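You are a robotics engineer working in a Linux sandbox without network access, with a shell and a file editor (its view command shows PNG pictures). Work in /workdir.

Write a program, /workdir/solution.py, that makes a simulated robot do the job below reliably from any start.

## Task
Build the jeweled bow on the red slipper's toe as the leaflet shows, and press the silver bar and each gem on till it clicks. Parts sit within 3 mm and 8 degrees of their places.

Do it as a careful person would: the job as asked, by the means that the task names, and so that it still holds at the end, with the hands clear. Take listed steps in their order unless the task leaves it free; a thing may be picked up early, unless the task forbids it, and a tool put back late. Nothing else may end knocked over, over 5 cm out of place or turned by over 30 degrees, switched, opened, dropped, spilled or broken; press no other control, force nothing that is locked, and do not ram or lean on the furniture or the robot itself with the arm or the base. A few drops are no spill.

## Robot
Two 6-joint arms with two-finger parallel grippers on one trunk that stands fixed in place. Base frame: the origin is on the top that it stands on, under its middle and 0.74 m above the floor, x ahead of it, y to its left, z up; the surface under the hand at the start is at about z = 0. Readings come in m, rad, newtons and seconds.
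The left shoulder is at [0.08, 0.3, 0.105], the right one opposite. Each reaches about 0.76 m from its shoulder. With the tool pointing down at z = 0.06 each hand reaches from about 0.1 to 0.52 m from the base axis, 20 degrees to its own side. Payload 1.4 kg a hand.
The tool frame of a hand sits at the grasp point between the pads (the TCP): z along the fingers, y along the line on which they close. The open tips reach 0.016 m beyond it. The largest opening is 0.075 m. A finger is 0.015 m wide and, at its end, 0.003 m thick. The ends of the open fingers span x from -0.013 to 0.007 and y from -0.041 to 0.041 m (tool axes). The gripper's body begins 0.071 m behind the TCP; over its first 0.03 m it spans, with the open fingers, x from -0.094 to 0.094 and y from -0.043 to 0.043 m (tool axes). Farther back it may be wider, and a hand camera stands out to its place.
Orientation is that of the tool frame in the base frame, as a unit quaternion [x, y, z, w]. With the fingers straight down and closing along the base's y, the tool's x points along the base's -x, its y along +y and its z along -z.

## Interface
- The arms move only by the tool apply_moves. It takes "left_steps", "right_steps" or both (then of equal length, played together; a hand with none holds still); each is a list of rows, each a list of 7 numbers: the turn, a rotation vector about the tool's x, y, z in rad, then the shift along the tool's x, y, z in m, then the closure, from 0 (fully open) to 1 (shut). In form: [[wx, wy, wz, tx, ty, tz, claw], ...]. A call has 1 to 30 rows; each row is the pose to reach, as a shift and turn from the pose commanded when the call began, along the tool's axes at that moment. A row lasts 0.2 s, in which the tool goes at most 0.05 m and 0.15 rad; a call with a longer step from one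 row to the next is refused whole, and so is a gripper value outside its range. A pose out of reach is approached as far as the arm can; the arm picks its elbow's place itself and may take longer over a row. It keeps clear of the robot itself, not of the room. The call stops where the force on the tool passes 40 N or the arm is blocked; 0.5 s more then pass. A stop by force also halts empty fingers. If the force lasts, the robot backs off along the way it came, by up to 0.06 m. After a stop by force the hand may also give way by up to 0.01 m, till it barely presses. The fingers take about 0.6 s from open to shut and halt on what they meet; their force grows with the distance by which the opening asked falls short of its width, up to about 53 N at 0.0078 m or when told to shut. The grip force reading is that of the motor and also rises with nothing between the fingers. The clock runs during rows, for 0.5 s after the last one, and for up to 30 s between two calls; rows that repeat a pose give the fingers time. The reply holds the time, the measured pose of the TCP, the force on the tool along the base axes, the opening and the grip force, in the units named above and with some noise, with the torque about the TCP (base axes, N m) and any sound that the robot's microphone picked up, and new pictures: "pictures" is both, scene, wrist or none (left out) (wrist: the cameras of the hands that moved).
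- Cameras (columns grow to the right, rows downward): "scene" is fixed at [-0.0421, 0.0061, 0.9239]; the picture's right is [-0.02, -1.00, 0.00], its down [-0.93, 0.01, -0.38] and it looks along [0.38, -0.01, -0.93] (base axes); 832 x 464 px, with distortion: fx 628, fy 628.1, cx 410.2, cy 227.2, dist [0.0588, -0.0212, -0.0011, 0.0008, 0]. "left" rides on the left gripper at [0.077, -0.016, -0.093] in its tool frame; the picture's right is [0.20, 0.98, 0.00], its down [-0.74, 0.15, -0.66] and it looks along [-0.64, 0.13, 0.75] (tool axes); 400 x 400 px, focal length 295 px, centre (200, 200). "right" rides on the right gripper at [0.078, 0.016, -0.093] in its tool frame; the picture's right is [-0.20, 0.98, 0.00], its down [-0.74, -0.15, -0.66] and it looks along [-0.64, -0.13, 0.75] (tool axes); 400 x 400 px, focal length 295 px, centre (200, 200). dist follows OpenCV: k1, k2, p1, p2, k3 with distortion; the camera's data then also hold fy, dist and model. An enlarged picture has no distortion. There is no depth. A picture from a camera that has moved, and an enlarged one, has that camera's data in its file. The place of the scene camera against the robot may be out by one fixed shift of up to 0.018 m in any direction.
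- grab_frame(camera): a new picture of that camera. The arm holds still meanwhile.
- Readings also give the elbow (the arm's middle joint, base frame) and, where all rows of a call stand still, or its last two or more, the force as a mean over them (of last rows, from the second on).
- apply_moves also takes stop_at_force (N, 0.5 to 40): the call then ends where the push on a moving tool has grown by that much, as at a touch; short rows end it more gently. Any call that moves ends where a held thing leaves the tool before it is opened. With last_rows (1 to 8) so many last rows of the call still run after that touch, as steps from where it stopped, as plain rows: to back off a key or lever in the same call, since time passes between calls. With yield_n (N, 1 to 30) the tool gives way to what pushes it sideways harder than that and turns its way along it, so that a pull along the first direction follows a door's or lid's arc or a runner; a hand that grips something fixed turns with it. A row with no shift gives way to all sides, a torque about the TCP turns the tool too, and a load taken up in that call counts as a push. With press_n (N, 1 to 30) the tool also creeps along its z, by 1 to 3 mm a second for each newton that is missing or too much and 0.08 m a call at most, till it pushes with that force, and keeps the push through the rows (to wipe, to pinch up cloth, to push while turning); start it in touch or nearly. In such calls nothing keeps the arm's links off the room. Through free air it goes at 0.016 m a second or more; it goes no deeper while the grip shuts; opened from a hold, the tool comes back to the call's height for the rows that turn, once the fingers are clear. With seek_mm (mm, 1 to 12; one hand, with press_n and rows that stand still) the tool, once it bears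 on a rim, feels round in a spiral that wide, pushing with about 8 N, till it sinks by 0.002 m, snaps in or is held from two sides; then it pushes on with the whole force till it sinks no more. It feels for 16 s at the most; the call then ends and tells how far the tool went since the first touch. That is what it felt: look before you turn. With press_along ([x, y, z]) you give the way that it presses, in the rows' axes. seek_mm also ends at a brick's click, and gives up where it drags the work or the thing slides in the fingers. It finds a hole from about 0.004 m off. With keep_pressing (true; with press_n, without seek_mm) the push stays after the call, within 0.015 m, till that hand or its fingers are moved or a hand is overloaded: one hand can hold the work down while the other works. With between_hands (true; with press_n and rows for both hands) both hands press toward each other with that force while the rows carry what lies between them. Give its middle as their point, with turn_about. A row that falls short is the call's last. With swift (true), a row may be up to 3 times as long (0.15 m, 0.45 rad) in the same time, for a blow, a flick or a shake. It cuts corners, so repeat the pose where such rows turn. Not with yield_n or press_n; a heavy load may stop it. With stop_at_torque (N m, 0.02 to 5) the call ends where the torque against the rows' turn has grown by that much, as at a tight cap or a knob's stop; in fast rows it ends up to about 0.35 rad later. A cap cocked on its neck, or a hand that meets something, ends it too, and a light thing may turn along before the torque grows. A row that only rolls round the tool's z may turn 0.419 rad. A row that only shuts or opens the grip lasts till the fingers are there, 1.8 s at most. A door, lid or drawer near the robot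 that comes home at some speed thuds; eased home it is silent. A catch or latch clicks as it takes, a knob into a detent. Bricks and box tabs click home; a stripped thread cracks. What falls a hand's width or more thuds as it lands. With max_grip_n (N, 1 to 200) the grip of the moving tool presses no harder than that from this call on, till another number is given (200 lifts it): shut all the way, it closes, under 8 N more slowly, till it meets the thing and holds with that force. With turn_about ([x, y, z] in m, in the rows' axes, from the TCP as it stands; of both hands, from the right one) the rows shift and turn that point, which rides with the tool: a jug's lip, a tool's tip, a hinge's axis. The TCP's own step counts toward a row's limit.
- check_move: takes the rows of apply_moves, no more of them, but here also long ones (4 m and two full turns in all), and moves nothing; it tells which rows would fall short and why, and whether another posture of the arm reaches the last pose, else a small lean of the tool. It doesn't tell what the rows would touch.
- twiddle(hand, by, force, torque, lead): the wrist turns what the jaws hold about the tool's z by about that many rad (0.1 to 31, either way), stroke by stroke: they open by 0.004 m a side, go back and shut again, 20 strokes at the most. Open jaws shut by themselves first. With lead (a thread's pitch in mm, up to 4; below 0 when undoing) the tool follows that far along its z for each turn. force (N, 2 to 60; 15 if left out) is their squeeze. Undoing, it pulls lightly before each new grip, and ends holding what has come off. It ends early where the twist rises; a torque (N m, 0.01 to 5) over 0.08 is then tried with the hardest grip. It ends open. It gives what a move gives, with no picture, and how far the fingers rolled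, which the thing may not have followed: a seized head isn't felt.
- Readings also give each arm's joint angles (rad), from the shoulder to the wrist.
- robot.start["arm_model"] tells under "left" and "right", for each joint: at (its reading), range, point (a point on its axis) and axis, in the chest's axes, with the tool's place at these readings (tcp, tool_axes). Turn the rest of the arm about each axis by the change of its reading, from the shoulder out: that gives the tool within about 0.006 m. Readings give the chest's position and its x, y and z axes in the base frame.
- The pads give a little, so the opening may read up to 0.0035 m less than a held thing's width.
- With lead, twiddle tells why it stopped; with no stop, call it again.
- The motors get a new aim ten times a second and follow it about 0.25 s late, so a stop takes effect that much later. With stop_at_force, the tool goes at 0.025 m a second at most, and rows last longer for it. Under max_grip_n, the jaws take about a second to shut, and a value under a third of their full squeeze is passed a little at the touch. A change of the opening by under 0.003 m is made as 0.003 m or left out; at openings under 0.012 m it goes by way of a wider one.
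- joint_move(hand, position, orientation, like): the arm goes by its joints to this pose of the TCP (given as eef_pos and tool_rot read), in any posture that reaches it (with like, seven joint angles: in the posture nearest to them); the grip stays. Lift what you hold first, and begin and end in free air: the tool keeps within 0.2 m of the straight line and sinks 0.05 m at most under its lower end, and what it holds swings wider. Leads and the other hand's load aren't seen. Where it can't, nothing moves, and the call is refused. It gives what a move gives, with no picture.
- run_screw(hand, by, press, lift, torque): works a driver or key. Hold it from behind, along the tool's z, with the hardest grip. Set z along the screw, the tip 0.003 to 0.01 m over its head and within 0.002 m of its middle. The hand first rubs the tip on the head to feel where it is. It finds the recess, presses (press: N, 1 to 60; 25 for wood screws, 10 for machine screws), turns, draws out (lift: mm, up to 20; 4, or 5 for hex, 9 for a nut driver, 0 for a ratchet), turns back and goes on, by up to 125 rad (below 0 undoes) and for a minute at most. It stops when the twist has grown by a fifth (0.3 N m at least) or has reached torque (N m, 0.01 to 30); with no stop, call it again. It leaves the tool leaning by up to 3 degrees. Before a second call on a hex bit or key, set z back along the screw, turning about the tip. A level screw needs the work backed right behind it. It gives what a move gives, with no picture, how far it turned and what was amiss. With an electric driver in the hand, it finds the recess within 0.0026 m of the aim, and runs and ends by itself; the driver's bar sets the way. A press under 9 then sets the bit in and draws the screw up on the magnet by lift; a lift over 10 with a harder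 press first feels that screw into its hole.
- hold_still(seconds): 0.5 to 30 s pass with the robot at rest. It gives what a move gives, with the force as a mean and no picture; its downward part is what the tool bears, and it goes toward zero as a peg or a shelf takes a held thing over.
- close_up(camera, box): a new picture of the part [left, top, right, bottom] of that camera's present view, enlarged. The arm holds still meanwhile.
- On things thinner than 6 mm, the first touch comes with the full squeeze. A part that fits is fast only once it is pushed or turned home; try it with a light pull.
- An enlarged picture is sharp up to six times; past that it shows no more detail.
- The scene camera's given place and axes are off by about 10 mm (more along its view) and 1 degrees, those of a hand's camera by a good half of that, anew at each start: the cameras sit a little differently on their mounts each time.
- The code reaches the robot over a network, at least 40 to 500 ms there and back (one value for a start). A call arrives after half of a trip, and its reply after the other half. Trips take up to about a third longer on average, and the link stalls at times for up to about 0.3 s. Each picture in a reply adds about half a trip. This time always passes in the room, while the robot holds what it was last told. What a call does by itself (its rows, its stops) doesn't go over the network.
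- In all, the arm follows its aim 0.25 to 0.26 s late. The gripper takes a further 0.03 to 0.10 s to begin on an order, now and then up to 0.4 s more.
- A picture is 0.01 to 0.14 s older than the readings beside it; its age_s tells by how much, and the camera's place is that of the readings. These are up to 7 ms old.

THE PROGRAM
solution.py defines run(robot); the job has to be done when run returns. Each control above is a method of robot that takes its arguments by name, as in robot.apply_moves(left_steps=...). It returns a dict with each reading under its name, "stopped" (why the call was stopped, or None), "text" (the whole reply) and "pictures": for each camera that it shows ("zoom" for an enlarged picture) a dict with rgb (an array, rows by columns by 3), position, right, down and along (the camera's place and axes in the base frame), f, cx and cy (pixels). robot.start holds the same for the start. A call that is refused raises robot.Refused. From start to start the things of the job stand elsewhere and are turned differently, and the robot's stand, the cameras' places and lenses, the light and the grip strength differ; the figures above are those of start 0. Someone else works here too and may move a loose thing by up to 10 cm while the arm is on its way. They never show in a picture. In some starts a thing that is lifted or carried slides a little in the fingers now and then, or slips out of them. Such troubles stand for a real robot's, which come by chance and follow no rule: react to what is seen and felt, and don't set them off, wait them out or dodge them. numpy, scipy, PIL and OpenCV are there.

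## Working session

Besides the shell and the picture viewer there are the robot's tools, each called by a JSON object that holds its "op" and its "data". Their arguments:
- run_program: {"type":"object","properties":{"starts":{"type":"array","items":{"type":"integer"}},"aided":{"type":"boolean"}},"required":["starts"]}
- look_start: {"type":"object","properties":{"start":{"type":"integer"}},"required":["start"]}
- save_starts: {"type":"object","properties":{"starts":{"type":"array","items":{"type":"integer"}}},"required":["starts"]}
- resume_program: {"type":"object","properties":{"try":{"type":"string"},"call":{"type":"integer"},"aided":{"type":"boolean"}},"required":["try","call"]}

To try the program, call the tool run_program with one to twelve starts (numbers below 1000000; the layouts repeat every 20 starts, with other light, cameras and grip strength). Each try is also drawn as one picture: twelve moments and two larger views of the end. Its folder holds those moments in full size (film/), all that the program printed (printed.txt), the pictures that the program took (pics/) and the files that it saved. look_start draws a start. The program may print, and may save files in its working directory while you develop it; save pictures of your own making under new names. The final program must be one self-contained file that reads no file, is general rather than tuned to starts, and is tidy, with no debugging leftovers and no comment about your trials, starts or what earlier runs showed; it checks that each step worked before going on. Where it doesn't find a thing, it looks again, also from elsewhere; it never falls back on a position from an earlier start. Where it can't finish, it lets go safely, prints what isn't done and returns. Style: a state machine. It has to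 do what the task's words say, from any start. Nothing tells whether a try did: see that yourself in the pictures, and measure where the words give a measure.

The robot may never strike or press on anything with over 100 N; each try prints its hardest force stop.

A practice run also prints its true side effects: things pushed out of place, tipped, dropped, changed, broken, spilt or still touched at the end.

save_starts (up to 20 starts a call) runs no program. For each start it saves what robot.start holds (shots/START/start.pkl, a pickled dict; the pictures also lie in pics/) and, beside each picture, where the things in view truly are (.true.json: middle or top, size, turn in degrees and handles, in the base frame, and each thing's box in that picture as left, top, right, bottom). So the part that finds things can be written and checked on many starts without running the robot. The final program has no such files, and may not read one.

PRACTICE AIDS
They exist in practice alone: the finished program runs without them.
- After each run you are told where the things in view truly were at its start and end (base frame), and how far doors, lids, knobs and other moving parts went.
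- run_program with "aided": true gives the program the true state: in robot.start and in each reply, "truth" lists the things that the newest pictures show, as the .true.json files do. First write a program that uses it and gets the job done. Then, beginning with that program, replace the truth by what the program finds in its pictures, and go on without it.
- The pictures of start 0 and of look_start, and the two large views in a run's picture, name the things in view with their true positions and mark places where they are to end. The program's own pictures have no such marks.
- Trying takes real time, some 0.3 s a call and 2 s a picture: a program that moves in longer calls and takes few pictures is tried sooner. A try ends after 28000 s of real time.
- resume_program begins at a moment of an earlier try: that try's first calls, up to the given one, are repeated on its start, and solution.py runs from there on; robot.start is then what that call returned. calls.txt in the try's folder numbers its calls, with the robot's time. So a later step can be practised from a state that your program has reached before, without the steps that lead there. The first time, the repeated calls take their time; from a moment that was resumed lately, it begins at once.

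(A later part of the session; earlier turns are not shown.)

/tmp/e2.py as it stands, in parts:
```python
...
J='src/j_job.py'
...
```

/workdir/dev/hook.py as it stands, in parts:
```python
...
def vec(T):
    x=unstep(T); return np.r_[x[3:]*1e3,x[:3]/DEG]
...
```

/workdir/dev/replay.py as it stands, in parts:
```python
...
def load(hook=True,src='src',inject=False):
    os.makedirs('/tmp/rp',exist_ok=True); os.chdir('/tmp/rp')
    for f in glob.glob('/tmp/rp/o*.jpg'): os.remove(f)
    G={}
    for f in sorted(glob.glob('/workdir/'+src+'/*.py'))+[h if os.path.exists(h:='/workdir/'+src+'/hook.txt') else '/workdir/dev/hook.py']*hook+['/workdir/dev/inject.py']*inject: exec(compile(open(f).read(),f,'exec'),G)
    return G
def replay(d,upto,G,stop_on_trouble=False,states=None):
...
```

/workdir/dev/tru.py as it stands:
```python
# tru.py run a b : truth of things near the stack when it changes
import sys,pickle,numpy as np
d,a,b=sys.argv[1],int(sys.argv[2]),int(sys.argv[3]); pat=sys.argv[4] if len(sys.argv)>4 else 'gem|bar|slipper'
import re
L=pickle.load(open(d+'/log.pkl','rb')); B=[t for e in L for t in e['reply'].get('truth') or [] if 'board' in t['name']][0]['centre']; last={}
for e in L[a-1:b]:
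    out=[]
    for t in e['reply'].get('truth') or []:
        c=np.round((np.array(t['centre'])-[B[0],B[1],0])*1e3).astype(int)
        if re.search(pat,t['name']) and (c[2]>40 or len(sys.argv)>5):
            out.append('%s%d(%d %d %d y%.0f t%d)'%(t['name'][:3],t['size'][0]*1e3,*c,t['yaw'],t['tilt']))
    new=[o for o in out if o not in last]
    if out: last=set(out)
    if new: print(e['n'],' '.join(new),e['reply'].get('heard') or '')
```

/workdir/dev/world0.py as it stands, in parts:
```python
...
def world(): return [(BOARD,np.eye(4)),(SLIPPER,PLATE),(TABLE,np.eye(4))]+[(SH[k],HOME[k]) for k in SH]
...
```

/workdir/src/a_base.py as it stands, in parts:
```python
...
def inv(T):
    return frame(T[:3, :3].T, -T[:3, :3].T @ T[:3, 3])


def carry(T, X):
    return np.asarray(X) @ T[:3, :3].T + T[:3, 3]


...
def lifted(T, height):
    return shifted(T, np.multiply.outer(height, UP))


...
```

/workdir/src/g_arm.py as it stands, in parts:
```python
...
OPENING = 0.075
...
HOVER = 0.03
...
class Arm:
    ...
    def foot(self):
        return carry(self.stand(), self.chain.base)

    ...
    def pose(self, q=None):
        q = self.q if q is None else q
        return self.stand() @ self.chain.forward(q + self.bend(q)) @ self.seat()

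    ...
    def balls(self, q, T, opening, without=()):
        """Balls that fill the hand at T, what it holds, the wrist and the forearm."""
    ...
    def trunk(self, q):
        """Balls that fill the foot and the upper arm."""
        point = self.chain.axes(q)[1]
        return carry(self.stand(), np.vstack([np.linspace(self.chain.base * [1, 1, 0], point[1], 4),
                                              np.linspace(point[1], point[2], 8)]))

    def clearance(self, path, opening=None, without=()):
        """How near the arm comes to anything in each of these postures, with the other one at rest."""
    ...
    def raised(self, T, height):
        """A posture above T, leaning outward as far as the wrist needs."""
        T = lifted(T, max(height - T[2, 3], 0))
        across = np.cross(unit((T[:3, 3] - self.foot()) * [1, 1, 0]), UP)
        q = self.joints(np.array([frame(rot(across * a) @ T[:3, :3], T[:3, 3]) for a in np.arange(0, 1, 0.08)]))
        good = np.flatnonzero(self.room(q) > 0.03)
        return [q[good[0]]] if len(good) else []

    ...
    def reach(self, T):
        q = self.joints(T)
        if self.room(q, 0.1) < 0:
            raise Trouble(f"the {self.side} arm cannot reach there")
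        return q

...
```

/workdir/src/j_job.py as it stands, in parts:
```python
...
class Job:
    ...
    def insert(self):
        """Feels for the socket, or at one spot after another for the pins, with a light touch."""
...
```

```bash
cd /workdir && cat src/a_base.py src/f_world.py
```

```text
import re
from functools import lru_cache

import numpy as np
import cv2
from scipy.spatial import ConvexHull
from scipy.spatial.transform import Rotation

MM = 1e-3
DEG = np.pi / 180
UP = np.array([0.0, 0.0, 1.0])
COMPASS = np.array([(np.cos(a), np.sin(a)) for a in np.arange(0, 360, 10) * DEG])


# ---------------------------------------------------------------- rigid motions

def unit(v):
    v = np.asarray(v, float)
    return v / np.maximum(np.linalg.norm(v, axis=-1, keepdims=True), 1e-12)


def wrap(a, period=2 * np.pi):
    return (a + period / 2) % period - period / 2


def rot(v):
    return Rotation.from_rotvec(np.array(v, float)).as_matrix()


def rotvec(R):
    return Rotation.from_matrix(R).as_rotvec()


def frame(R=None, p=(0, 0, 0)):
    T = np.eye(4)
    if R is not None:
        T[:3, :3] = R
    T[:3, 3] = p
    return T


def frames(R, p):
    T = np.tile(np.eye(4), (len(R), 1, 1))
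    T[:, :3, :3], T[:, :3, 3] = R, p
    return T


def flat(x, y, z=0.0, yaw=0.0):
    return frame(rot([0, 0, yaw]), (x, y, z))


def inv(T):
    return frame(T[:3, :3].T, -T[:3, :3].T @ T[:3, 3])


def carry(T, X):
    return np.asarray(X) @ T[:3, :3].T + T[:3, 3]


def shifted(T, d):
    T = T.copy()
    T[..., :3, 3] += d
    return T


def lifted(T, height):
    return shifted(T, np.multiply.outer(height, UP))


def step(x):
    """The motion with rotation vector x[:3] and shift x[3:]."""
    return frame(rot(x[:3]), x[3:])


def unstep(T):
    return np.r_[rotvec(T[:3, :3]), T[:3, 3]]


def adjoint(T):
    """Takes a small step in the axes of T into the axes in which T is given."""
    A = np.kron(np.eye(2), T[:3, :3])
    A[3:, :3] = np.cross(T[:3, 3], T[:3, :3].T).T
    return A


def between(A, B, s):
    R = A[:3, :3] @ rot(s * rotvec(A[:3, :3].T @ B[:3, :3]))
    return frame(R, A[:3, 3] + s * (B[:3, 3] - A[:3, 3]))


def apart(A, B):
    """Distance and angle between two poses."""
    x = unstep(inv(A) @ B)
    return np.linalg.norm(x[3:]), np.linalg.norm(x[:3])


def grid(*axes):
    """Every combination of the values on these axes, one in a row."""
    return np.stack(np.meshgrid(*axes, indexing="ij"), -1).reshape(-1, len(axes))


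def yaw_of(T):
    return np.arctan2(T[1, 0], T[0, 0])


def tilt_of(T):
    return np.arccos(np.clip(T[2, 2], -1, 1))


# ---------------------------------------------------------------- what is where

class Trouble(Exception):
    """A step did not work as it should."""


class Kind:
    """A sort of part: its shape, colour and area from above, in how many turns it fits its seat, how far
    it goes down once it has met its pins or socket, and the forces to try if it has to click there."""

    def __init__(self, name, shape, paint, area, turns, depth, pushes=()):
        self.name, self.shape, self.paint, self.area = name, shape, paint, area * MM ** 2
        self.turns, self.depth, self.pushes, self.clicks = turns, depth * MM, pushes, bool(pushes)
        self.gem = name.endswith("gem")
        self.symmetries = np.array([flat(0, 0, 0, 2 * np.pi * k / turns) for k in range(turns)])


RIBBON = Kind("ribbon", ribbon_shape(), "blue", 2100, 1, 22)
LARGE_BOW = Kind("large bow", bow_shape(13, 60, 29, 7, "red"), "red", 4500, 2, 17)
SMALL_BOW = Kind("small bow", bow_shape(12, 50, 20, 6, "gold"), "gold", 2900, 2, 10)
BAR = Kind("silver bar", bar_shape(), "silver", 1800, 2, 4, (12, 19, 26, 33))
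RED_GEM = Kind("red gem", square_gem_shape(), "red", 208, 4, 2.5, (12, 19, 26))
GREEN_GEM = Kind("green gem", round_gem_shape(7, "green"), "green", 182, 12, 2.5, (12, 19, 26))
BLUE_GEM = Kind("blue gem", round_gem_shape(6.5, "blue"), "blue", 169, 12, 2.5, (12, 19, 26))

# The leaflet's steps: the part, and its seat across and above the slipper's plate in mm.
STEPS = [(RIBBON, 0, 0), (LARGE_BOW, 0, 5), (SMALL_BOW, 0, 12), (BAR, 0, 18), (RED_GEM, 0, 23.5),
         (GREEN_GEM, 19.4, 23.5), (GREEN_GEM, -19.4, 23.5), (BLUE_GEM, 37.2, 23.5), (BLUE_GEM, -37.2, 23.5)]


class Thing:
    """A part. T is its pose in the board's frame, or None while it is held or lost. `sure` tells
    whether that pose was measured from near by, `plain` whether beyond doubt, and `level` whether it
    lies flat on what bears it; `sights` were taken of it there, and `tried` are the hands' poses that
    were to take it."""

    def __init__(self, kind, T=None):
        self.kind, self.shape, self.seated, self.tried = kind, kind.shape, False, []
        self.guess(T)
        self.level = True

    def middle(self):
        return carry(self.T, self.shape.middle)

    def guess(self, T):
        self.T, self.sure, self.plain, self.level, self.sights = T, False, False, False, []


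class World:
    """Everything but the robot, in the board's frame: x toward the heel, z up from the table.
    It begins with the kit as its holders lay it out."""

    def __init__(self):
        self.base = None
        self.plate = flat(-0.062, 0, 0.062)
        self.leaflet = flat(0.15, 0)
        self.things = [Thing(RIBBON, flat(-0.045, 0.125, 0.02)), Thing(LARGE_BOW, flat(0.065, 0.19, 0.02)),
                       Thing(SMALL_BOW, flat(0.075, -0.19, 0.02)), Thing(BAR, flat(-0.05, 0.22, 0.02, np.pi / 2))]
        self.things += [Thing(kind) for kind, _, _ in STEPS if kind.gem]

    def fixed(self):
        return [(BOARD, np.eye(4)), (TABLE, np.eye(4))]

    def stack(self, without=()):
        seated = [(t.shape, t.T) for t in self.things if t.seated and t not in without]
        return [(SLIPPER, self.plate), (INSOLE, self.plate)] + seated

    def loose(self, without=()):
        return [(t.shape, t.T) for t in self.things if t.T is not None and not t.seated and t not in without]

    def scene(self, without=()):
        return self.fixed() + self.stack(without) + self.loose(without) + [(LEAFLET, self.leaflet)]

    def move_stack(self, plate):
        for thing in self.things:
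            if thing.seated:
                thing.T = plate @ inv(self.plate) @ thing.T
        self.plate = plate

    def seat(self, step_number):
        kind, across, above = STEPS[step_number]
        return self.plate @ flat(0, across * MM, above * MM)

    def clearance(self, X, radius, without=()):
        """How near the balls at X (any number of sets of them) come to anything."""
        scene = self.scene(without) + [(LEAFLET, self.leaflet @ flat(0, y)) for y in (-0.13, 0.13)]
        gaps = np.min([shape.distance(carry(inv(T), X.reshape(-1, 3))) for shape, T in scene], 0)
        return (gaps.reshape(X.shape[:-1]) - radius).min(-1)

    def floor(self, X, below=0.1, scene=None):
        """The height of the table, the board or else of these things at these points, looking down
        from the height `below`."""
        eyes = np.atleast_2d(X) * [1, 1, 0] + UP * below
        drops = [shape.cast(carry(inv(T), eyes), -T[2:3, :3])[0] for shape, T in scene or self.fixed()]
        return below - np.min(drops, 0)

    def in_slipper(self, thing):
        """Whether this is a gem that lies on the insole."""
        return thing.kind.gem and INSOLE.distance(carry(inv(self.plate), [thing.middle()]))[0] < 0.0075

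    def support(self, thing):
        """The height at which a flat part would lie if it were level, and whether it would stay so."""
        X = grid(*[np.arange(-0.06, 0.061, 0.002)] * 2, [0.0048])
        X = carry(thing.T, X[thing.shape.distance(X) < 0])
        heights = self.floor(X, X[:, 2].max() + 0.015, self.scene([thing]))
        reach = (X[heights > heights.max() - 0.0005] - X.mean(0))[:, :2] @ COMPASS.T
        return heights.max(), reach.max(0).min() > 0.002
```

```bash
cd /workdir && cat tr.sh dev/replay.py dev/t24.py; ./tr.sh runs/027_start406 128 160 xxx | cut -c1-220
```

```text
#!/bin/bash
# tr.sh rundir fromcall tocall [keep-regex]
awk -v a=$2 -v b=$3 '/^[A-Z_]+ step/{match($0,/#[0-9]+/); n=substr($0,RSTART+1,RLENGTH-1)+0} n>=a&&n<=b' $1/trace.txt | grep -v -E "^   (${4:-travel|line|look})" | sed -e 's/  */ /g; s/\[ /[/g; s/ \]/]/g; s/ step / /; s/ t [0-9]*$//' | sed -E 's/([0-9]\.[0-9])[0-9]([] ])/\1\2/g' | cut -c1-150
# replay a logged run offline with the present sources:  from replay import *; J=replay(dir, upto)
import pickle,glob,json,os,sys,re
import numpy as np
from PIL import Image
class Stop(BaseException): pass
class Fake:
    class Refused(Exception): pass
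    def __init__(s,d,upto):
        s.log=pickle.load(open(d+'/log.pkl','rb')); s.n=0; s.upto=upto
        st=d+'/start.pkl' if os.path.exists(d+'/start.pkl') else '/workdir/shots/%s/start.pkl'%d.split('start')[-1]
        s.start=pickle.load(open(st,'rb'))
        s.pics=[f for f in sorted(glob.glob(d+'/pics/*.png')) if not os.path.basename(f).startswith('000')]
    def __getattr__(s,name):
        def g(**k):
            if s.n>=min(s.upto,len(s.log)): raise Stop()
            e=s.log[s.n]; s.n+=1
            if e['call']!=name: print('DIVERGED at',s.n,e['call'],name); raise Stop()
            r=dict(e['reply']); a=e['args']
            if 'pictures' in e: r['pictures']={c:dict(p,rgb=np.array(Image.open(__import__('io').BytesIO(p['rgb'])))) for c,p in e['pictures'].items()}
            elif name in('close_up','grab_frame') or a.get('pictures'):
                f=s.pics.pop(0); p=json.load(open(f[:-3]+'json')); p['rgb']=np.array(Image.open(f).convert('RGB'))
                r['pictures']={os.path.basename(f)[4:-4]:p}
            return r
        return g
def load(hook=True,src='src',inject=False):
    os.makedirs('/tmp/rp',exist_ok=True); os.chdir('/tmp/rp')
    for f in glob.glob('/tmp/rp/o*.jpg'): os.remove(f)
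    G={}
    for f in sorted(glob.glob('/workdir/'+src+'/*.py'))+[h if os.path.exists(h:='/workdir/'+src+'/hook.txt') else '/workdir/dev/hook.py']*hook+['/workdir/dev/inject.py']*inject: exec(compile(open(f).read(),f,'exec'),G)
    return G
def replay(d,upto,G,stop_on_trouble=False,states=None):
    d=os.path.join('/workdir',d); r=Fake(d,upto); J=G['Job'](G['Spy'](r) if 'Spy' in G else r)
    if 'JOB' in G: G['JOB'][0]=J
    if 'RNG' in G: G['RNG'][0]=np.random.default_rng(__import__('zlib').crc32(np.asarray(r.start['pictures']['scene']['rgb']).tobytes()))
    if stop_on_trouble:
        def rec(): raise Stop()
        J.recover=rec
    try: J.run()
    except Stop: pass
    return J
import sys; sys.path.insert(0,'/workdir/dev')
from replay import *
G=load(src='keep/src_024',inject=True); J=replay('runs/025_start203',61,G); globals().update({k:v for k,v in G.items() if not k.startswith('__')})
a=J.plan.arm; print('q',a.q,'clear',a.clearance([a.q]))
goal=a.reach(lifted(J.plan.rest@inv(a.grip),HOVER)); print('goal',goal,a.clearance([goal]), vec(a.pose(goal)))
T=a.pose()
for h in (.09,.125,.16,.2):
    up=a.raised(T,h); ov=a.raised(a.pose(goal),h); print(h,up,ov)
    if up: print('  up',a.clearance(np.linspace(a.q,up[0],8))*1e3)
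    if up and ov: print('  mid',a.clearance(np.linspace(up[0],ov[0],18))*1e3); print('  down',a.clearance(np.linspace(ov[0],goal,8))*1e3)
INSERT 5 #129
 settle #130 r to [-63.0 14.0 111.2] off [-1. 0.1 -2.1 -0.0 0.2 0.1] F [-0.7 -1.7 -1.9] w 12.4 
 settle #131 r to [-63.0 14.0 111.2] off [0.7 0.5 2.0 0.0 -0.2 -0.0] F [0.8 1.2 1.] w 12.4 
 feel #132 [-0.8 -0.0 -1.7 -0.1 0.3 -0.0] F [0.5 0.2 3.1]
PRESS 5 #132
 push #133 [-0.3 -1.3 -1.9 -0.4 0.4 -0.1] F [2.1 2.8 13.5] w 12.4 
 push #134 [-1.6 -2.6 -3.7 -0.8 0.9 -0.2] F [-0.6 0.2 17.] w 12.4 snap
 push #135 [0.0 -0.1 -1.0 -0.0 0.2 -0.3] F [3.6 6.7 3.1] w 12.4 
RELEASE 5 #135
 line #137 r to [-63.0 14.0 131.2] off [-0.7 0.0 1.2 0.5 0.0 -0.3] F [-2.1 -4.3 -3.3] w 21.4 
LOCATE 6 #137
 travel #138 r to [-136.3 -175.5 69.1] off [-2.2 0.3 0.7 -0.1 0.2 0.9] F [1.3 2.6 0.7] w 50.3 
 look o047 right 0.9 231 moved [0.5 0.6 0.3 -0.1 0.1 -0.0] 
 gem_pose green gem 1 mid [-117.5 -185.9 17.8] tilt 0 az 0 miss 0.2 lead 0.50
 thing o048 green gem 0.8 163 moved [0. -0.0 0. -0.0 -0.0 -1.6] at [-117.5 -185.9 17.8] tilt 0 yaw 3
THINK 6 #139
 plan left cost 0.2 tool x [0.9 0.3 -0.] z [0. -0. -1.] open 24 seat x [0.0 1. 0.] 0.7s
 travel #140 r to [-3.4 -353.9 193.1] off [-0.1 1.0 -1.5 0.1 -0.4 0.8] F [-2.8 0.9 -3.4] w 50.3 
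APPROACH 6 #140
 travel #142 l to [-117.5 -185.9 62.4] off [-2.2 3.4 3.4 0.0 -0.4 0.5] F [-3.3 5.7 -1.2] w 23.8 
 look o049 left 0.9 238 moved [-1.1 -0.1 -0.0 -0.0 -0.0 -0.1] 
 gem_pose green gem 1 mid [-123.1 -189.8 6.2] tilt 0 az 0 miss 0.5 lead 0.24
 thing o050 green gem 0.7 52 moved [0.3 -0.0 1.1 -2.6 -0.2 -1.0] at [-122.8 -189.6 7.4] tilt 3 yaw 4
THINK 6 #143
 plan right cost 31.3 tool x [0.8 -0.1 0.5] z [0.4 -0.1 -0.8] open 20 rest [-29.6 -175.3 16.3] tilt 5 0.6s
 travel #145 l to [-4.9 237.2 193.0] off [1.9 -0.3 0.5 0.4 -0.2 -0.7] F [2.1 -2.1 0.7] w 23.8 
APPROACH 6 #145
 travel #147 r to [-130.5 -186.1 51.9] off [0.5 -2.2 -0.3 -0.1 0.3 -1.1] F [0.3 2.4 -0.2] w 19.3 
 look o051 right 0.9 239 moved [0.2 -0.3 -0.7 0.1 0.1 0.0] 
 thing o052 green gem 0.8 81 moved [4.0 4.6 1.0 1.2 4.6 0.4] at [-118.3 -185.1 8.4] tilt 5 yaw 4
THINK 6 #148
 !! Trouble('no hand can take the green gem where it lies')
RECOVER 6 #148
LOCATE 6 #148
 travel #149 r to [-119.6 -186.9 71.5] off [-0.2 0.3 -2.8 -0.5 -0.2 0.8] F [-1.2 -0.1 -1.1] w 50.3 
 look o053 right 0.9 228 moved [0.0 -0.3 0.1 0.1 0.0 0.0] 
 gem_pose green gem 1 mid [-117.6 -185.9 17.8] tilt 0 az 0 miss 0.2 lead 0.44
 thing o054 green gem 0.8 158 moved [0.0 0.0 0.0 -0. -0. 1.2] at [-117.6 -185.9 17.8] tilt 0 yaw 4
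THINK 6 #150
 plan right cost 0.7 tool x [0.7 -0.6 -0.1] z [-0.1 0.1 -0.9] open 24 seat x [-0.0 -0.9 -0.1] 1.5s
APPROACH 6 #150
 travel #151 r to [-115.5 -187.7 62.9] off [2.8 3.3 3.4 0.9 -0.8 -0.1] F [-0.7 0.3 1.] w 23.3 
 look o055 right 0.9 235 moved [0.3 0.0 0.2 0.0 0.0 0.] 
 gem_pose green gem 1 mid [-123.5 -179.8 6.2] tilt 0 az 0 miss 0.5 lead 0.23
 thing o056 green gem 0.5 55 moved [-0.6 0.4 0.5 3.9 1.3 1.6] at [-124.0 -179.8 6.7] tilt 4 yaw 2
THINK 6 #152
 plan right cost 27.4 tool x [-0.8 0.2 -0.4] z [0.4 -0.0 -0.8] open 20 rest [-30.4 -175.2 16.3] tilt 5 0.6s
APPROACH 6 #152
 travel #154 r to [-131.9 -180.7 51.6] off [-0.3 -1.4 0.7 -0.3 0.6 0.0] F [2.3 1.2 1.4] w 19.3 
 look o057 right 0.9 227 moved [-0.8 0.5 0.0 0.0 0.2 -0.0] 
 gem_pose green gem 1 mid [-116.9 -186.2 17.8] tilt 0 az 0 miss 0.2 lead 0.59
 thing o058 green gem 0.9 189 moved [-0.2 -0.0 0.0 -0. -0. -0.9] at [-117.1 -186.2 17.8] tilt 0 yaw 4
THINK 6 #155
 plan right cost 0.7 tool x [-0.7 0.6 -0.1] z [0.1 -0.1 -0.9] open 24 seat x [-0.0 -0.9 -0.1] 1.5s
APPROACH 6 #155
 travel #156 r to [-119.2 -184.4 62.9] off [-1.0 -0.4 -1.4 -0.0 -0.6 1.1] F [-3.1 -0.6 -0.2] w 23.3 
 look o059 right 0.8 218 moved [-0.0 -0.3 -0.2 -0.0 0.1 -0.0] 
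 gem_pose green gem 2 mid [-117.6 -186.0 18.3] tilt 0 az 0 miss 0.2 lead 0.48
 thing o060 green gem 0.8 169 moved [0.0 -0.3 0.0 0.0 0.0 -1.4] at [-117.5 -186.3 17.8] tilt 0 yaw 4
PICK 6 #158
 settle #159 r to [-119.6 -184.5 44.9] off [-0.1 -0. 0.2 -0.0 0.0 0.0] F [-0.4 -1.5 -0.1] w 23.3 
 settle #160 r to [-119.6 -184.5 32.9] off [-0.1 -0.2 0.1 0.0 0.1 -0.1] F [-0.6 -0.1 -0.5] w 23.3 
 line #162 r to [-119.6 -184.5 62.9] off [-0.5 -0.7 -4.0 -0.3 0.4 -0.1] F [0.3 -0.2 -2.4] w 12.4 
```

```bash
cd /workdir && cat src/h_see.py
```

```text
# ---------------------------------------------------------------- measuring the parts

def colouring(view, paint):
    """For each pixel, how strongly it has the paint's colour: plainly from 1 on."""
    r, g, b = np.moveaxis(view.features(1.0)[..., :3], 2, 0)
    return {"red": (r - np.maximum(g, b)) / 0.33, "green": (g - np.maximum(r, b)) / 0.14,
            "blue": (b - np.maximum(r, g)) / 0.12, "gold": (g - b) / 0.27 * (np.abs(r - g - 0.11) < 0.11)}[paint]


def cover(view, scene, grow):
    """The pixels that these things, in the camera's frame, cover when grown by some metres."""
    mask = np.zeros(view.rgb.shape[:2], np.uint8)
    for shape, T in scene:
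        for corners in shape.corners:
            C = carry(T, corners)
            pairs = (C[:, None] + np.linspace(0, 1, 9)[:, None, None, None] * (C - C[:, None])).reshape(-1, 3)
            C = C if C[:, 2].min() > 0.02 else pairs[pairs[:, 2] > 0.02]
            if len(C):
                uv = view.project(C)[:, None] + COMPASS[::4] * (view.f * grow / C[:, 2, None, None])
                hull = cv2.convexHull(np.clip(uv, -2e4, 2e4).reshape(-1, 2).astype(np.int32))
                cv2.fillConvexPoly(mask, hull, 1)
    return mask > 0


def strangers(view, T, world, paint, without=(), grow=0.003):
    """The pixels of a colour that no known thing explains; the board's frame is at T."""
    explained = cover(view, [(SLIPPER, T @ world.plate)] * (paint == "red"), grow)
    for thing in sorted(world.things, key=lambda t: t.seated):
        if thing.T is not None and thing not in without:
            if thing.kind.paint == paint:
                explained |= cover(view, [(thing.shape, T @ thing.T)], grow)
            elif thing.seated:
                explained &= ~cover(view, [(thing.shape, T @ thing.T)], 0)
    drawings = [(LEAFLET, T @ world.leaflet @ flat(0.014, y, 0.02)) for y in (-0.2, 0, 0.2)]
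    return (colouring(view, paint) > 1) & ~explained & ~cover(view, drawings, 0)


def patches(mask):
    count, labels = cv2.connectedComponents(cv2.morphologyEx(mask.astype(np.uint8), cv2.MORPH_OPEN,
                                                             np.ones((2, 2), np.uint8)))
    found = np.argwhere(labels)
    order = labels[tuple(found.T)]
    return [found[order == k, ::-1].astype(float) for k in range(1, count)]


def spot(view, T, world, kind, without=(), anywhere=False, hand=()):
    """Poses in which things of a kind seem to lie, but for the known ones; the likeliest first. Unless
    they may be anywhere, the slipper is passed over."""
    if kind is BAR:
        return spot_bar(view, T, world, without, hand)
    ground, stack = ([(shape, T @ P) for shape, P in scene] for scene in (world.fixed(), world.stack()))
    found = []
    for uv in patches(strangers(view, T, world, kind.paint, without)):
        ray = view.rays(uv.mean(0))
        low, high = (cast(scene, ray[None])[0][0] for scene in (ground, stack))
        down = -(ray @ T[:3, 2])
        if np.isfinite(low) and down > 0.05:
            depth = min(low, high) - 0.006 / down
            X = carry(inv(T), ray * depth)
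            size = len(uv) * (depth / view.f) ** 2 / kind.area
            ahead, aside, _ = carry(inv(world.leaflet), X)
            within = abs(X[0]) < 0.32 and abs(X[1]) < 0.5 and (ahead < 0.002 or abs(aside) > 0.23)
            if (0.25 if kind.gem else 0.13) < size < 3 and within and (anywhere or low < high):
                found.append((abs(np.log(size)) + (high < low), frame(None, X - kind.shape.middle)))
    return [P for _, P in sorted(found, key=lambda item: item[0])]


def spot_bar(view, T, world, without, hand):
    """Level poses in which the bar fits what is colourless but not plain; the likeliest first."""
    xs, ys, near = (np.arange(-r, r + MM, 2 * MM) for r in (0.26, 0.44, 0.06))
    spots = grid(xs, ys, [0.02]).reshape(len(xs), len(ys), 3)
    X = carry(T, spots)
    uv = view.project(X)
    known = cover(view, [(shape, T @ P) for shape, P in world.scene(without)[2:]] + list(hand), 0.004)
    clear = view.holds(uv, 2) & (X[..., 2] > 0.05) & (X[..., 2] < view.f * 2 * MM) & (sample(np.float32(known), uv) == 0)
    features = sample(view.features(0.7), uv)
    plain = cv2.medianBlur(np.uint8(np.clip(features[..., 3] - 4, 0, 2.8) * 90), 31) / 90 + 4
    edges = np.hypot(*np.gradient(features[..., 3])) / 0.08 + np.abs(features[..., 3] - plain) / 0.5
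    sign = np.float32(np.minimum(edges, 1) * (np.ptp(features[..., :3], axis=2) < 0.1) * clear)
    yaws, scores = np.arange(0, 180, 5) * DEG, []
    for yaw in yaws:
        gap = BAR.shape.distance(grid(near, near, [0.0048]) @ rot(UP * yaw)).reshape(len(near), -1)
        inside, around = gap < 0.001, (gap > 0.004) & (gap < 0.01)
        scores.append(cv2.filter2D(sign, -1, inside / inside.sum() - around / around.sum()))
    score, yaw, found = np.max(scores, 0), yaws[np.argmax(scores, 0)], []
    while len(found) < 3 and score.max() > 0.3:
        best = np.unravel_index(score.argmax(), score.shape)
        found.append(frame(rot(UP * yaw[best]), spots[best] - UP * 0.004))
        score[np.linalg.norm(spots - spots[best], axis=2) < 0.04] = 0
    return found


class Blot:
    """The colour of a flat part in a picture, in which the board's frame is at T. Each pixel votes for or
    against the part being there, and less so where glare or something else may hide it."""

    def __init__(self, view, T, world, thing, hand):
        self.view, self.T, self.shape = view, T, thing.shape
        X, own, self.size = carry(T, thing.middle()), np.zeros(view.rgb.shape[:2], np.uint8), 300
        for uv in patches(strangers(view, T, world, thing.kind.paint, [thing], 0.0015) & ~cover(view, hand, 0)):
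            if np.linalg.norm(uv - view.project(X), axis=1).min() < 0.06 * view.f / X[2]:
                own[tuple(uv[:, ::-1].astype(int).T)] = 1
                self.size = max(self.size, len(uv))
        votes = np.clip((colouring(view, thing.kind.paint) - 0.6) / 0.4, -1, 1)
        votes = np.where(votes > 0, votes * cv2.dilate(own, np.ones((3, 3))), votes * (view.rgb.max(2) < 250))
        votes *= np.where(cover(view, [(shape, T @ P) for shape, P in world.stack()], 0) & (votes < 0), 0.6, 1)
        votes = np.float32(votes * ~cover(view, hand, 0.001))
        self.votes = {n: cv2.resize(votes, None, fx=1 / n, fy=1 / n, interpolation=cv2.INTER_AREA) for n in (1, 2, 4)}

    def count(self, poses, coarse):
        """The votes that the part gathers in each pose."""
        C, votes = self.T @ poses, self.votes[coarse]
        pieces = [self.view.project(X @ C[:, :3, :3].transpose(0, 2, 1) + C[:, None, :3, 3]) for X in self.shape.corners]
        pieces = [np.int32(np.clip((uv + 0.5) / coarse - 0.5, -999, 999) * 16) for uv in pieces]
        counts = []
        for outlines in zip(*pieces):
            mask = np.zeros_like(votes)
            for uv in outlines:
                cv2.fillConvexPoly(mask, cv2.convexHull(uv), 1, shift=4)
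            counts.append(np.sum(mask * votes))
        return np.array(counts) * coarse ** 2


def match(blots, poses, coarse=1):
    """How well a flat part covers its colour in each pose: about 1 at best."""
    return np.sum([blot.count(poses, coarse) for blot in blots], 0) / sum(blot.size for blot in blots)


def part_pose(thing, blots):
    """The pose, at any tilt, in which a flat part covers its colour best in these pictures, and how well.
    It is found by many climbs from random poses."""
    rng, middle = np.random.default_rng(0), thing.shape.middle
    toward = unit(inv(blots[-1].T)[:3, 3] - thing.middle())
    R = Rotation.from_quat(rng.standard_normal((4000, 4))).as_matrix()
    X = thing.middle() + rng.normal(0, 0.008, (4000, 3)) + np.outer(rng.normal(0, 0.015, 4000), toward)
    R[:200], X[0] = thing.T[:3, :3], thing.middle()
    score = match(blots, frames(R, X - R @ middle), 4)
    for climbers, trials, coarse, strides in ((100, 15, 4, (16, 14, 12, 10, 8, 6)), (12, 40, 2, (8, 6, 5, 4, 3, 3)),
                                              (1, 80, 1, (4, 3, 2, 2, 1, 1, 0.5))):
        best = np.argsort(-score)[:climbers]
        R, X = R[best], X[best]
        for stride in strides:
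            x = rng.normal(0, stride, (climbers, trials, 7)) * np.linspace(0, 1, trials)[:, None]
            R = rot(x[..., :3].reshape(-1, 3) * DEG) @ np.repeat(R, trials, 0)
            X = (X[:, None] + (0.4 * x[..., 3:6] + x[..., 6:] * toward) * MM).reshape(-1, 3)
            score = match(blots, frames(R, X - R @ middle), coarse)
            best = score.reshape(climbers, trials).argmax(1) + trials * np.arange(climbers)
            R, X, score = R[best], X[best], score[best]
    R = R[0] if R[0, 2, 2] > 0 else R[0] * [1, -1, -1]
    return frame(R, X[0] - R @ middle), score[0]


class Sight:
    """A gem's patch `uv` in a picture, in which the board's frame is at T: how far it reaches in each
    direction, and points on the edges between its facets with their normals."""

    def __init__(self, view, T, uv, scale):
        self.view, self.T, self.scale, self.reach = view, T, scale, (uv @ COMPASS.T).max(0)
        inside = cv2.fillConvexPoly(np.zeros(view.rgb.shape[:2], np.uint8), cv2.convexHull(uv.astype(np.int32)), 1)
        inside = cv2.distanceTransform(inside, cv2.DIST_L2, 3) > 0.6 * scale
        dy, dx = np.gradient(view.features(0.16 * scale)[..., 3])
        grain = np.median(np.hypot(dx, dy)[inside]) + 1e-5
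        edges = cv2.Canny(*(np.int16(np.clip(20 * d / grain, -2e4, 2e4)) for d in (dx, dy)), 80, 140, L2gradient=True)
        rows, columns = np.nonzero((edges > 0) & inside)
        some = np.random.default_rng(0).permutation(len(rows))[:120]
        self.points = np.c_[columns, rows][some].astype(float)
        self.normals = unit(np.c_[dx[rows, columns], dy[rows, columns]][some])

    def outline_misses(self, shape, middle, turns):
        """For each turn of the shape about its middle: the shift in mm that fits it best to the patch,
        and how far off it is then. Facets that are seen aslant lose their colour."""
        corners_of = np.abs(shape.planes[:, :3] @ shape.points.T + shape.planes[:, 3:]) < 1e-6
        shown = (unit(inv(self.T)[:3, 3] - middle) @ turns @ shape.planes[:, :3].T > 0.28) @ corners_of
        uv = self.view.project(carry(self.T, middle + (shape.points - shape.middle) @ turns.transpose(0, 2, 1)))
        misses = (self.reach - (uv @ COMPASS.T - 1e3 * ~shown[..., None]).max(1)) / self.scale
        free = np.c_[COMPASS, np.ones(len(COMPASS))]
        shifts = misses @ np.linalg.pinv(free).T
        return shifts[:, :2], np.log1p(((misses - shifts @ free.T) / 0.35) ** 2).mean(1)

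    def facet_misses(self, shape, middle, turns, shifts):
        """For each turn and shift, the share of the edges in the picture that the shape lacks."""
        ends = self.view.project(carry(self.T, middle + np.einsum("tij,eaj->teai", turns, shape.ends - shape.middle)))
        facing = np.einsum("ti,efi->tef", unit(inv(self.T)[:3, 3] - middle) @ turns, shape.faces).min(2) > 0
        run = (ends[:, :, 1] - ends[:, :, 0]) / self.scale
        along, half = unit(run), np.linalg.norm(run, axis=2)[..., None] / 2
        centre, points = ends.mean(2) / self.scale + shifts[:, None], self.points.T / self.scale
        aside, beyond = (np.abs(d @ points - np.sum(d * centre, 2)[..., None]) for d in (along[..., ::-1] * [1, -1], along))
        gaps = aside ** 2 + np.maximum(beyond - half, 0) ** 2 + (1.2 * along @ self.normals.T) ** 2
        gaps = np.where(facing[..., None], gaps, 9).min(1)
        return np.sum(gaps / (gaps + 0.35 ** 2), 1) / (len(self.points) + 10)


def gem_sight(view, T, world, gem):
    """The sight of a gem that lies near its supposed place, or None."""
    X = carry(T, gem.middle())
    scale = MM * view.f / X[2]
    mask = strangers(view, T, world, gem.kind.paint, [gem], grow=0.001).astype(np.uint8)
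    disc = lambda mm: cv2.getStructuringElement(cv2.MORPH_ELLIPSE, (2 * int(mm * scale / 2) + 1,) * 2)
    mask = cv2.morphologyEx(cv2.morphologyEx(mask, cv2.MORPH_OPEN, disc(0.5)), cv2.MORPH_CLOSE, disc(3))
    area = gem.kind.area * (scale / MM) ** 2
    found = [uv for uv in patches(mask) if 0.5 < len(uv) / area < 1.9 and view.holds(uv, 2).all()]
    if found:
        return Sight(view, T, min(found, key=lambda uv: np.linalg.norm(uv.mean(0) - view.project(X))), scale)


def gem_turns(kind):
    """Ways in which a gem may be turned, their tilts in degrees, and how unlikely each is to last."""
    period, facets = 360 / kind.turns, np.arange(0, 90, 10) if kind is RED_GEM else [0, 15]
    angles = [grid([0], [0, 180], np.arange(0, period, 2.5)), grid(np.arange(0, 360, 3), [90], [period / 2 % 45])]
    angles += [grid(np.linspace(0, 360, int(44 * np.sin(t * DEG)) + 1, endpoint=False), [t], facets)
               for t in np.arange(7.5, 180, 7.5)]
    unlikely = 0.1 * np.repeat(np.arange(len(angles)) > 1, [len(a) for a in angles])
    angles = np.vstack(angles)
    return Rotation.from_euler("ZYZ", angles, degrees=True).as_matrix(), angles[:, 1], unlikely


def gem_pose(world, gem, sights):
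    """The pose that fits the sights of a gem best, how badly (about 0.3 for a good fit), and by how much
    it leads any other tilt."""
    shape, middle, scene = gem.shape, gem.middle(), world.scene([gem])
    turns, tilts, cost = gem_turns(gem.kind)
    for _ in range(2):
        shifts, misses = zip(*(sight.outline_misses(shape, middle, turns) for sight in sights))
        rough = cost + 0.6 * np.mean(misses, 0)
        keep = np.concatenate([np.flatnonzero(tilts == t)[np.argsort(rough[tilts == t])[:12 if t % 90 else 30]]
                               for t in np.unique(tilts)])
        turns, tilts, cost, shifts = turns[keep], tilts[keep], cost[keep], np.array(shifts)[:, keep]
        total = rough[keep] + np.mean([s.facet_misses(shape, middle, turns, d) for s, d in zip(sights, shifts)], 0)
        best = total.argmin()
        X = middle + (shape.points - shape.middle) @ turns[best].T
        foot = X[X[:, 2] < X[:, 2].min() + 0.0012].mean(0)
        rows, pulls = [0.2 * UP], [0.2 * (world.floor(foot, middle[2] + 0.012, scene)[0] - X[:, 2].min())]
        for sight, shift in zip(sights, shifts[:, best]):
            X = carry(sight.T, middle)
            rows += list(np.c_[np.eye(2), -X[:2] / X[2]] @ sight.T[:3, :3])
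            pulls += list(shift * MM)
        middle = middle + np.linalg.lstsq(np.array(rows), np.array(pulls), rcond=None)[0]
    lead = total[np.abs(tilts - tilts[best]) > 25].min() - total[best]
    return frame(turns[best], middle - turns[best] @ shape.middle), total[best], lead


def rest_on_floor(world, gem):
    """Sets a gem that lies flat on one of its faces exactly on the floor; tells whether it does."""
    X = carry(gem.T, gem.shape.points)
    floor = world.floor(X[X[:, 2] < X[:, 2].min() + 0.0012], X[:, 2].max(), world.scene([gem]))
    gap = X[:, 2].min() - floor.max()
    level = abs(wrap(tilt_of(gem.T), np.pi / 2)) < 2 * DEG and abs(gap) < 0.0022
    if level or -0.003 < gap < 0:
        gem.T = shifted(gem.T, -UP * gap)
    return level


def about(point, turn, shift, axes=np.eye(4)):
    """A prior whose turns are about `point` and whose directions are those of `axes`, both given
    in the frame of the thing."""
    return adjoint(frame(axes[:3, :3], point)) @ spread(turn, shift)


def framed(arm, view, thing):
    """An enlarged picture of a thing."""
    T = inv(arm.mount) @ arm.grip if thing is arm.held else inv(arm.camera()) @ thing.T
    return arm.close_up(view, carry(T, thing.shape.points), 2.2 if thing.kind.gem else 1.25)


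def see_thing(arm, near, thing, turn, shift):
    """Measures a thing that lies about where it is thought to; the errors allowed are along the
    board's axes. Returns the fit, in the board's frame."""
    camera = arm.camera()
    prior = about(thing.shape.middle, turn, shift, inv(thing.T))
    fit = measure([near], inv(camera) @ thing.T, prior, [(thing.shape, np.eye(4))], arm.around([thing]))
    fit.T = camera @ fit.T
    return fit


def hunt_bar(arm, view, bar):
    """The pose, level or tilted, in which the bar's outline matches the picture best."""
    fits, middle = [], frame(None, bar.shape.middle)
    for T in [bar.T] + spot_bar(view, inv(arm.camera()), arm.world, [bar], arm.hand()):
        for tilt in np.array([(0, 0, 0), (22, 0, 0), (-22, 0, 0), (0, 22, 0), (0, -22, 0)]) * DEG:
            bar.T = T @ middle @ frame(rot(tilt), UP * 0.01 * tilt.any()) @ inv(middle)
            fits.append(see_thing(arm, view, bar, (9, 9, 7), 6))
            if fits[-1].merit > 0.8:
                return fits[-1].T
    return max(fits, key=lambda fit: fit.merit).T


def hunt_part(arm, view, thing):
    """The pose in which a coloured flat part matches this picture and those before, unless it has moved."""
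    T = inv(arm.camera())
    spots = spot(view, T, arm.world, thing.kind, [thing], True)
    if spots and not (thing.sights and thing.plain):
        thing.T = shifted(thing.T, carry(spots[0], thing.shape.middle) - thing.middle())
    thing.sights = thing.sights[-2:] + [Blot(view, T, arm.world, thing, arm.hand())]
    pose, score = part_pose(thing, thing.sights)
    if score < 0.7 and len(thing.sights) > 1:
        alone = part_pose(thing, thing.sights[-1:])
        if alone[1] > score + 0.25:
            pose, thing.sights = alone[0], thing.sights[-1:]
    return pose


def see_part(arm, view, thing):
    """Measures a loose flat part wherever it lies in the picture; tells whether it was found."""
    near, before = framed(arm, view, thing), thing.T
    if thing.level:
        fit = see_thing(arm, near, thing, (0.1, 0.1, 2), (2, 2, 0.1))
        if fit.merit > 0.6:
            thing.T, thing.plain = fit.T, True
            thing.level = arm.world.support(thing)[1]
            return True
    thing.T = (hunt_bar if thing.kind is BAR else hunt_part)(arm, view, thing)
    near = near if apart(before, thing.T)[0] < 0.008 else framed(arm, view, thing)
    fits = [Fit(thing.T), see_thing(arm, near, thing, 4, 2)]
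    height, steady = arm.world.support(thing)
    if steady and tilt_of(fits[1].T) < 12 * DEG:
        thing.T = flat(*fits[1].T[:2, 3], height, yaw_of(fits[1].T))
        fits.append(see_thing(arm, near, thing, (0.1, 0.1, 2), (3, 3, 0.1)))
    merits = [fit.merit for fit in fits]
    if thing.kind is not BAR:
        merits = match(thing.sights, np.array([fit.T for fit in fits])) - 0.15
    best = np.argmax(merits + np.array([0, 0.05, 0.1][:len(fits)]))
    thing.T, thing.level, thing.plain = fits[best].T, best == 2 and fits[2].merit > 0.45, merits[best] > 0.6
    return merits[best] > 0.45


def hidden(arm, thing):
    """The share of a thing that other things hide from the hand's camera."""
    X = carry(thing.T, thing.shape.points)
    X = carry(inv(arm.camera()), X[X[:, 2] > X[:, 2].min() + 0.002])
    return (cast(arm.around([thing]), unit(X))[0] < np.linalg.norm(X, axis=1) - 0.002).mean()


def see_gem(arm, view, gem):
    """Measures a loose gem wherever it lies in the picture; tells whether it was found. On the insole it
    runs into its mirror image, so only its place is taken."""
    world, T = arm.world, inv(arm.camera())
    moves = [carry(P, gem.shape.middle) - gem.middle() for P in spot(view, T, world, gem.kind, [gem], True)]
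    if not moves:
        return False
    move = min(moves, key=np.linalg.norm)
    if not gem.sights or np.linalg.norm(move[:2]) > 0.006:
        gem.guess(shifted(gem.T, move))
    if world.in_slipper(gem):
        gem.T = flat(*(gem.middle() - gem.shape.middle))
        return True
    near, miss = framed(arm, view, gem), np.inf
    sight = None if gem.sure and hidden(arm, gem) else gem_sight(near, T, world, gem)
    if sight:
        gem.sights = gem.sights[-1:] + [sight]
        gem.T, miss, lead = gem_pose(world, gem, gem.sights)
        if miss > 0.6 and len(gem.sights) > 1:
            alone = gem_pose(world, gem, [sight])
            if alone[1] < miss - 0.15:
                gem.sights, (gem.T, miss, lead) = [sight], alone
        gem.plain = miss < 0.6 and lead > 0.15
    gem.level = rest_on_floor(world, gem)
    tip, sink = (0.1, 0.1) if gem.level else (3, 0.7)
    fit = see_thing(arm, near, gem, (tip, tip, 3), (1, 1, sink))
    if fit.share > 0.55:
        gem.T = fit.T
    return fit.share > 0.55 or miss < 0.8


def see_held(arm, near, turn, shift):
    """Measures how the held thing sits in the hand; the errors allowed are along the tool's axes."""
    thing, T = arm.held, inv(arm.mount) @ arm.grip
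    prior = about(carry(inv(arm.grip), [0, 0, TIP - 0.003]), turn, shift, inv(arm.grip))
    if thing.kind.turns > 4:
        prior = np.c_[prior, [0, 0, 8 * DEG, 0, 0, 0]]
    fit = measure([near], T, prior, [(thing.shape, np.eye(4))], arm.around()[:-1])
    fit.T = arm.mount @ fit.T
    return fit


def crown(world):
    """The uppermost things on the slipper that are fast to one another."""
    seated = [t for t in world.things if t.seated]
    return [t for t in seated if t.kind.clicks] or seated[-1:]


def see_stack(arm, near, top, turn, shift):
    """Measures where the slipper stands by these things on it. Returns the plate's fit."""
    world, camera = arm.world, arm.camera()
    parts = [(t.shape, inv(world.plate) @ t.T) for t in top] or [(SLIPPER, np.eye(4))]
    others = [(shape, T) for shape, T in arm.around(top) if top or shape is not SLIPPER]
    droop, edge = 7 * any(t.kind is RIBBON for t in top), frame(None, (-0.0108, 0, 0))
    T = inv(camera) @ world.plate @ edge @ step([0, -droop * DEG, 0, 0, 0, 0]) @ inv(edge)
    fit = measure([near], T, about(edge[:3, 3], (0.1, 0.1 + droop / 2, turn), (shift, shift, 0.1)), parts, others)
    plate = camera @ fit.T
    fit.T = flat(*carry(plate, UP * 0.0025)[:2], world.plate[2, 3], yaw_of(plate))
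    return fit
```

```bash
cd /workdir && ./tr.sh runs/027_start406 195 226 xxx | cut -c1-220; python3 dev/tru.py runs/027_start406 135 225 'blue|green' | head -40
```

```text
THINK 8 #197
 plan left cost 8.5 tool x [-0.7 -0.1 -0.6] z [0.6 0.0 -0.7] open 21 rest [-71.6 -115. 17.2] tilt 15 2.9s
 travel #198 r to [-3.6 -354.5 193.3] off [-0.6 0.0 -2.2 -0.3 0.2 0.5] F [-0.5 0.2 -2.4] w 50.3 
APPROACH 8 #198
 travel #199 l to [-137.5 -121.7 46.8] off [0.9 -0.5 6.7 -0.4 0.4 -0.1] F [-0.7 0.2 2.] w 20.3 
 look o074 left 0.9 240 moved [-0.7 -0.0 -0.4 0.0 0.2 -0.0] 
 gem_pose blue gem 2 mid [-127.6 -120.4 6.7] tilt 90 az -171 miss 0.3 lead 0.75
 thing o075 blue gem 0.9 245 moved [0.6 -0.0 0.0 0.0 -0.0 -0.7] at [-127.0 -120.4 6.3] tilt 90 yaw -82
PICK 8 #201
 settle #202 l to [-137.0 -121.9 28.8] off [0.4 1. 0.2 0.0 -0.0 0.0] F [-0.4 5.2 -0.2] w 20.3 
 settle #203 l to [-137.0 -121.9 16.8] off [-0.3 -2.2 2.8 -0.4 -0.1 -0.1] F [0.2 0.3 2.] w 20.3 
 settle #204 l to [-137.0 -121.9 28.8] off [-0.9 1.8 -4.0 0.8 0.1 -0.1] F [0.3 -1.1 -0.3] w 20.3 
 settle #205 l to [-137.0 -121.9 14.8] off [0.7 -2.5 5.3 -0.9 -0.2 0.0] F [-0.8 -3.1 0.8] w 20.3 
 settle #206 l to [-137.0 -121.9 28.8] off [0.2 -0.2 1.1 -0.2 -0.0 0.2] F [-0.2 1.3 -1.2] w 20.3 
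 settle #207 l to [-137.0 -121.9 12.8] off [0.0 -3.9 6.6 -1.1 -0.3 -0.3] F [-0.4 -1.1 1.3] w 20.3 
 line #209 l to [-152.7 -120.2 44.3] off [3.2 1.2 -4.1 0.5 0.1 0.2] F [-0.1 2.4 -1.5] w 11.3 
SET_DOWN 8 #209
 !! Trouble('the left arm has no free way')
RECOVER 8 #209
 !! Trouble('no hand can take the blue gem where it lies')
RECOVER 8 #210
 !! Trouble('no hand can take the blue gem where it lies')
RECOVER 8 #211
 !! Trouble('no hand can take the blue gem where it lies')
RECOVER 8 #212
 !! Trouble('no hand can take the blue gem where it lies')
RECOVER 8 #213
 !! Trouble('no hand can take the blue gem where it lies')
RECOVER 8 #214
 !! Trouble('no hand can take the blue gem where it lies')
RECOVER 8 #215
 !! Trouble('no hand can take the blue gem where it lies')
RECOVER 8 #216
 !! Trouble('no hand can take the blue gem where it lies')
RECOVER 8 #217
 !! Trouble('no hand can take the blue gem where it lies')
RECOVER 8 #218
 !! Trouble('no hand can take the blue gem where it lies')
FINISH 8 #219
SET_DOWN 8 #219
 travel #220 l to [-137.6 -121.9 49.3] off [-3.2 -1.8 0.6 -0.9 -0.1 -0.3] F [-0.6 0.9 -1.5] w 11.3 
 look o076 left 0.9 246 moved [-0.1 -0.2 0.0 0.0 0.0 -0.0] 
 held o077 0.8 133 moved [-0.8 0.2 -0.1 -2.4 1.9 0.7] at [-5.4 0.2 20.7]
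 settle #222 l to [-137.6 -121.9 17.6] off [0.6 -2.4 3.7 -0.6 -0.2 -0.0] F [0.2 -1.1 -0.2] w 11.3 
 line #224 l to [-137.6 -121.9 49.3] off [-0.3 -0.2 -3.9 0.3 -0.0 -0.2] F [0.2 -3.7 -1.6] w 20.3 
 travel #225 l to [-5.4 237.3 193.0] off [4.0 -1.1 -1.1 -0.0 -0.3 -0.0] F [3.1 -1.2 2.] w 20.3 
ribbon True [-83.4 -0.8 64.5]
large bow True [-63.4 -0.9 70.5]
small bow True [-63.4 -0.9 77.]
silver bar True [-63.4 -0.9 84.]
red gem True [-63.4 -0.9 91.7]
green gem True [-63.3 18.4 91.7]
green gem True [-63.6 -20.3 91.7]
blue gem True [-63.1 36.2 91.7]
blue gem False [-126. -122.8 9.2]
```

```bash
cd /workdir && cat > dev/t25.py <<'EOF'
import sys; sys.path.insert(0,'/workdir/dev')
from replay import *
G=load(src='keep/src_027'); J=replay('runs/027_start406',210,G,stop_on_trouble=True); globals().update({k:v for k,v in G.items() if not k.startswith('__')})
np.set_printoptions(precision=2,suppress=True,linewidth=200)
a=J.plan.arm; print('q',a.q,'clear',a.clearance([a.q]), 'foot',a.foot(), a.other.foot(), J.world.base[:3,3])
goal=a.reach(lifted(J.plan.rest@inv(a.grip),HOVER)); print('goal',goal,a.clearance([goal]), vec(a.pose(goal)))
def parts(q):
    X,r=a.balls(q,a.pose(q),a.width); w=J.world
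    other, size = a.other.balls(a.other.rest, a.other.pose(a.other.rest), OPENING)
    post = carry(w.base, np.linspace([0, 0, 0], [-0.06, 0, 0.4], 8))
    f=lambda P:(np.linalg.norm(X[:,None]-P,axis=2).min(1)-r-0.06)
    return np.array([w.clearance(X,r),(np.linalg.norm(X[:-6,None]-a.trunk(q),axis=2).min(1)-r[:-6]-0.043).min(), f(other).min(), f(a.other.trunk(a.other.rest)).min(), f(post).min()])*1e3
print(parts(a.q),parts(goal))
for q in np.linspace(a.q,goal,8): print(parts(q))
T=a.pose()
for h in (.09,.125,.16,.2):
    up=a.raised(T,h); ov=a.raised(a.pose(goal),h); print(h,up,ov)
    if up: print('  up',a.clearance(np.linspace(a.q,up[0],8))*1e3, parts(up[0]))
    if up and ov: print('  mid',a.clearance(np.linspace(up[0],ov[0],18))*1e3); print('  down',a.clearance(np.linspace(ov[0],goal,8))*1e3)
import dill
EOF
time python3 dev/t25.py 2>&1 | tail -40
```

```text
Setback: no hand can take the green gem where it lies
q [ 1.59 -0.09  2.38  0.98  2.09 -1.43] clear [0.02] foot [-0.24 -0.37  0.06] [-0.25  0.24  0.06] [-0.3  -0.06  0.  ]
Traceback (most recent call last):
  File "/workdir/dev/t25.py", line 6, in <module>
    goal=a.reach(lifted(J.plan.rest@inv(a.grip),HOVER)); print('goal',goal,a.clearance([goal]), vec(a.pose(goal)))
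  File "/workdir/keep/src_027/g_arm.py", line 250, in reach
    raise Trouble(f"the {self.side} arm cannot reach there")
Trouble: the right arm cannot reach there
real	0m26.766s
user	0m45.566s
sys	0m1.224s
```

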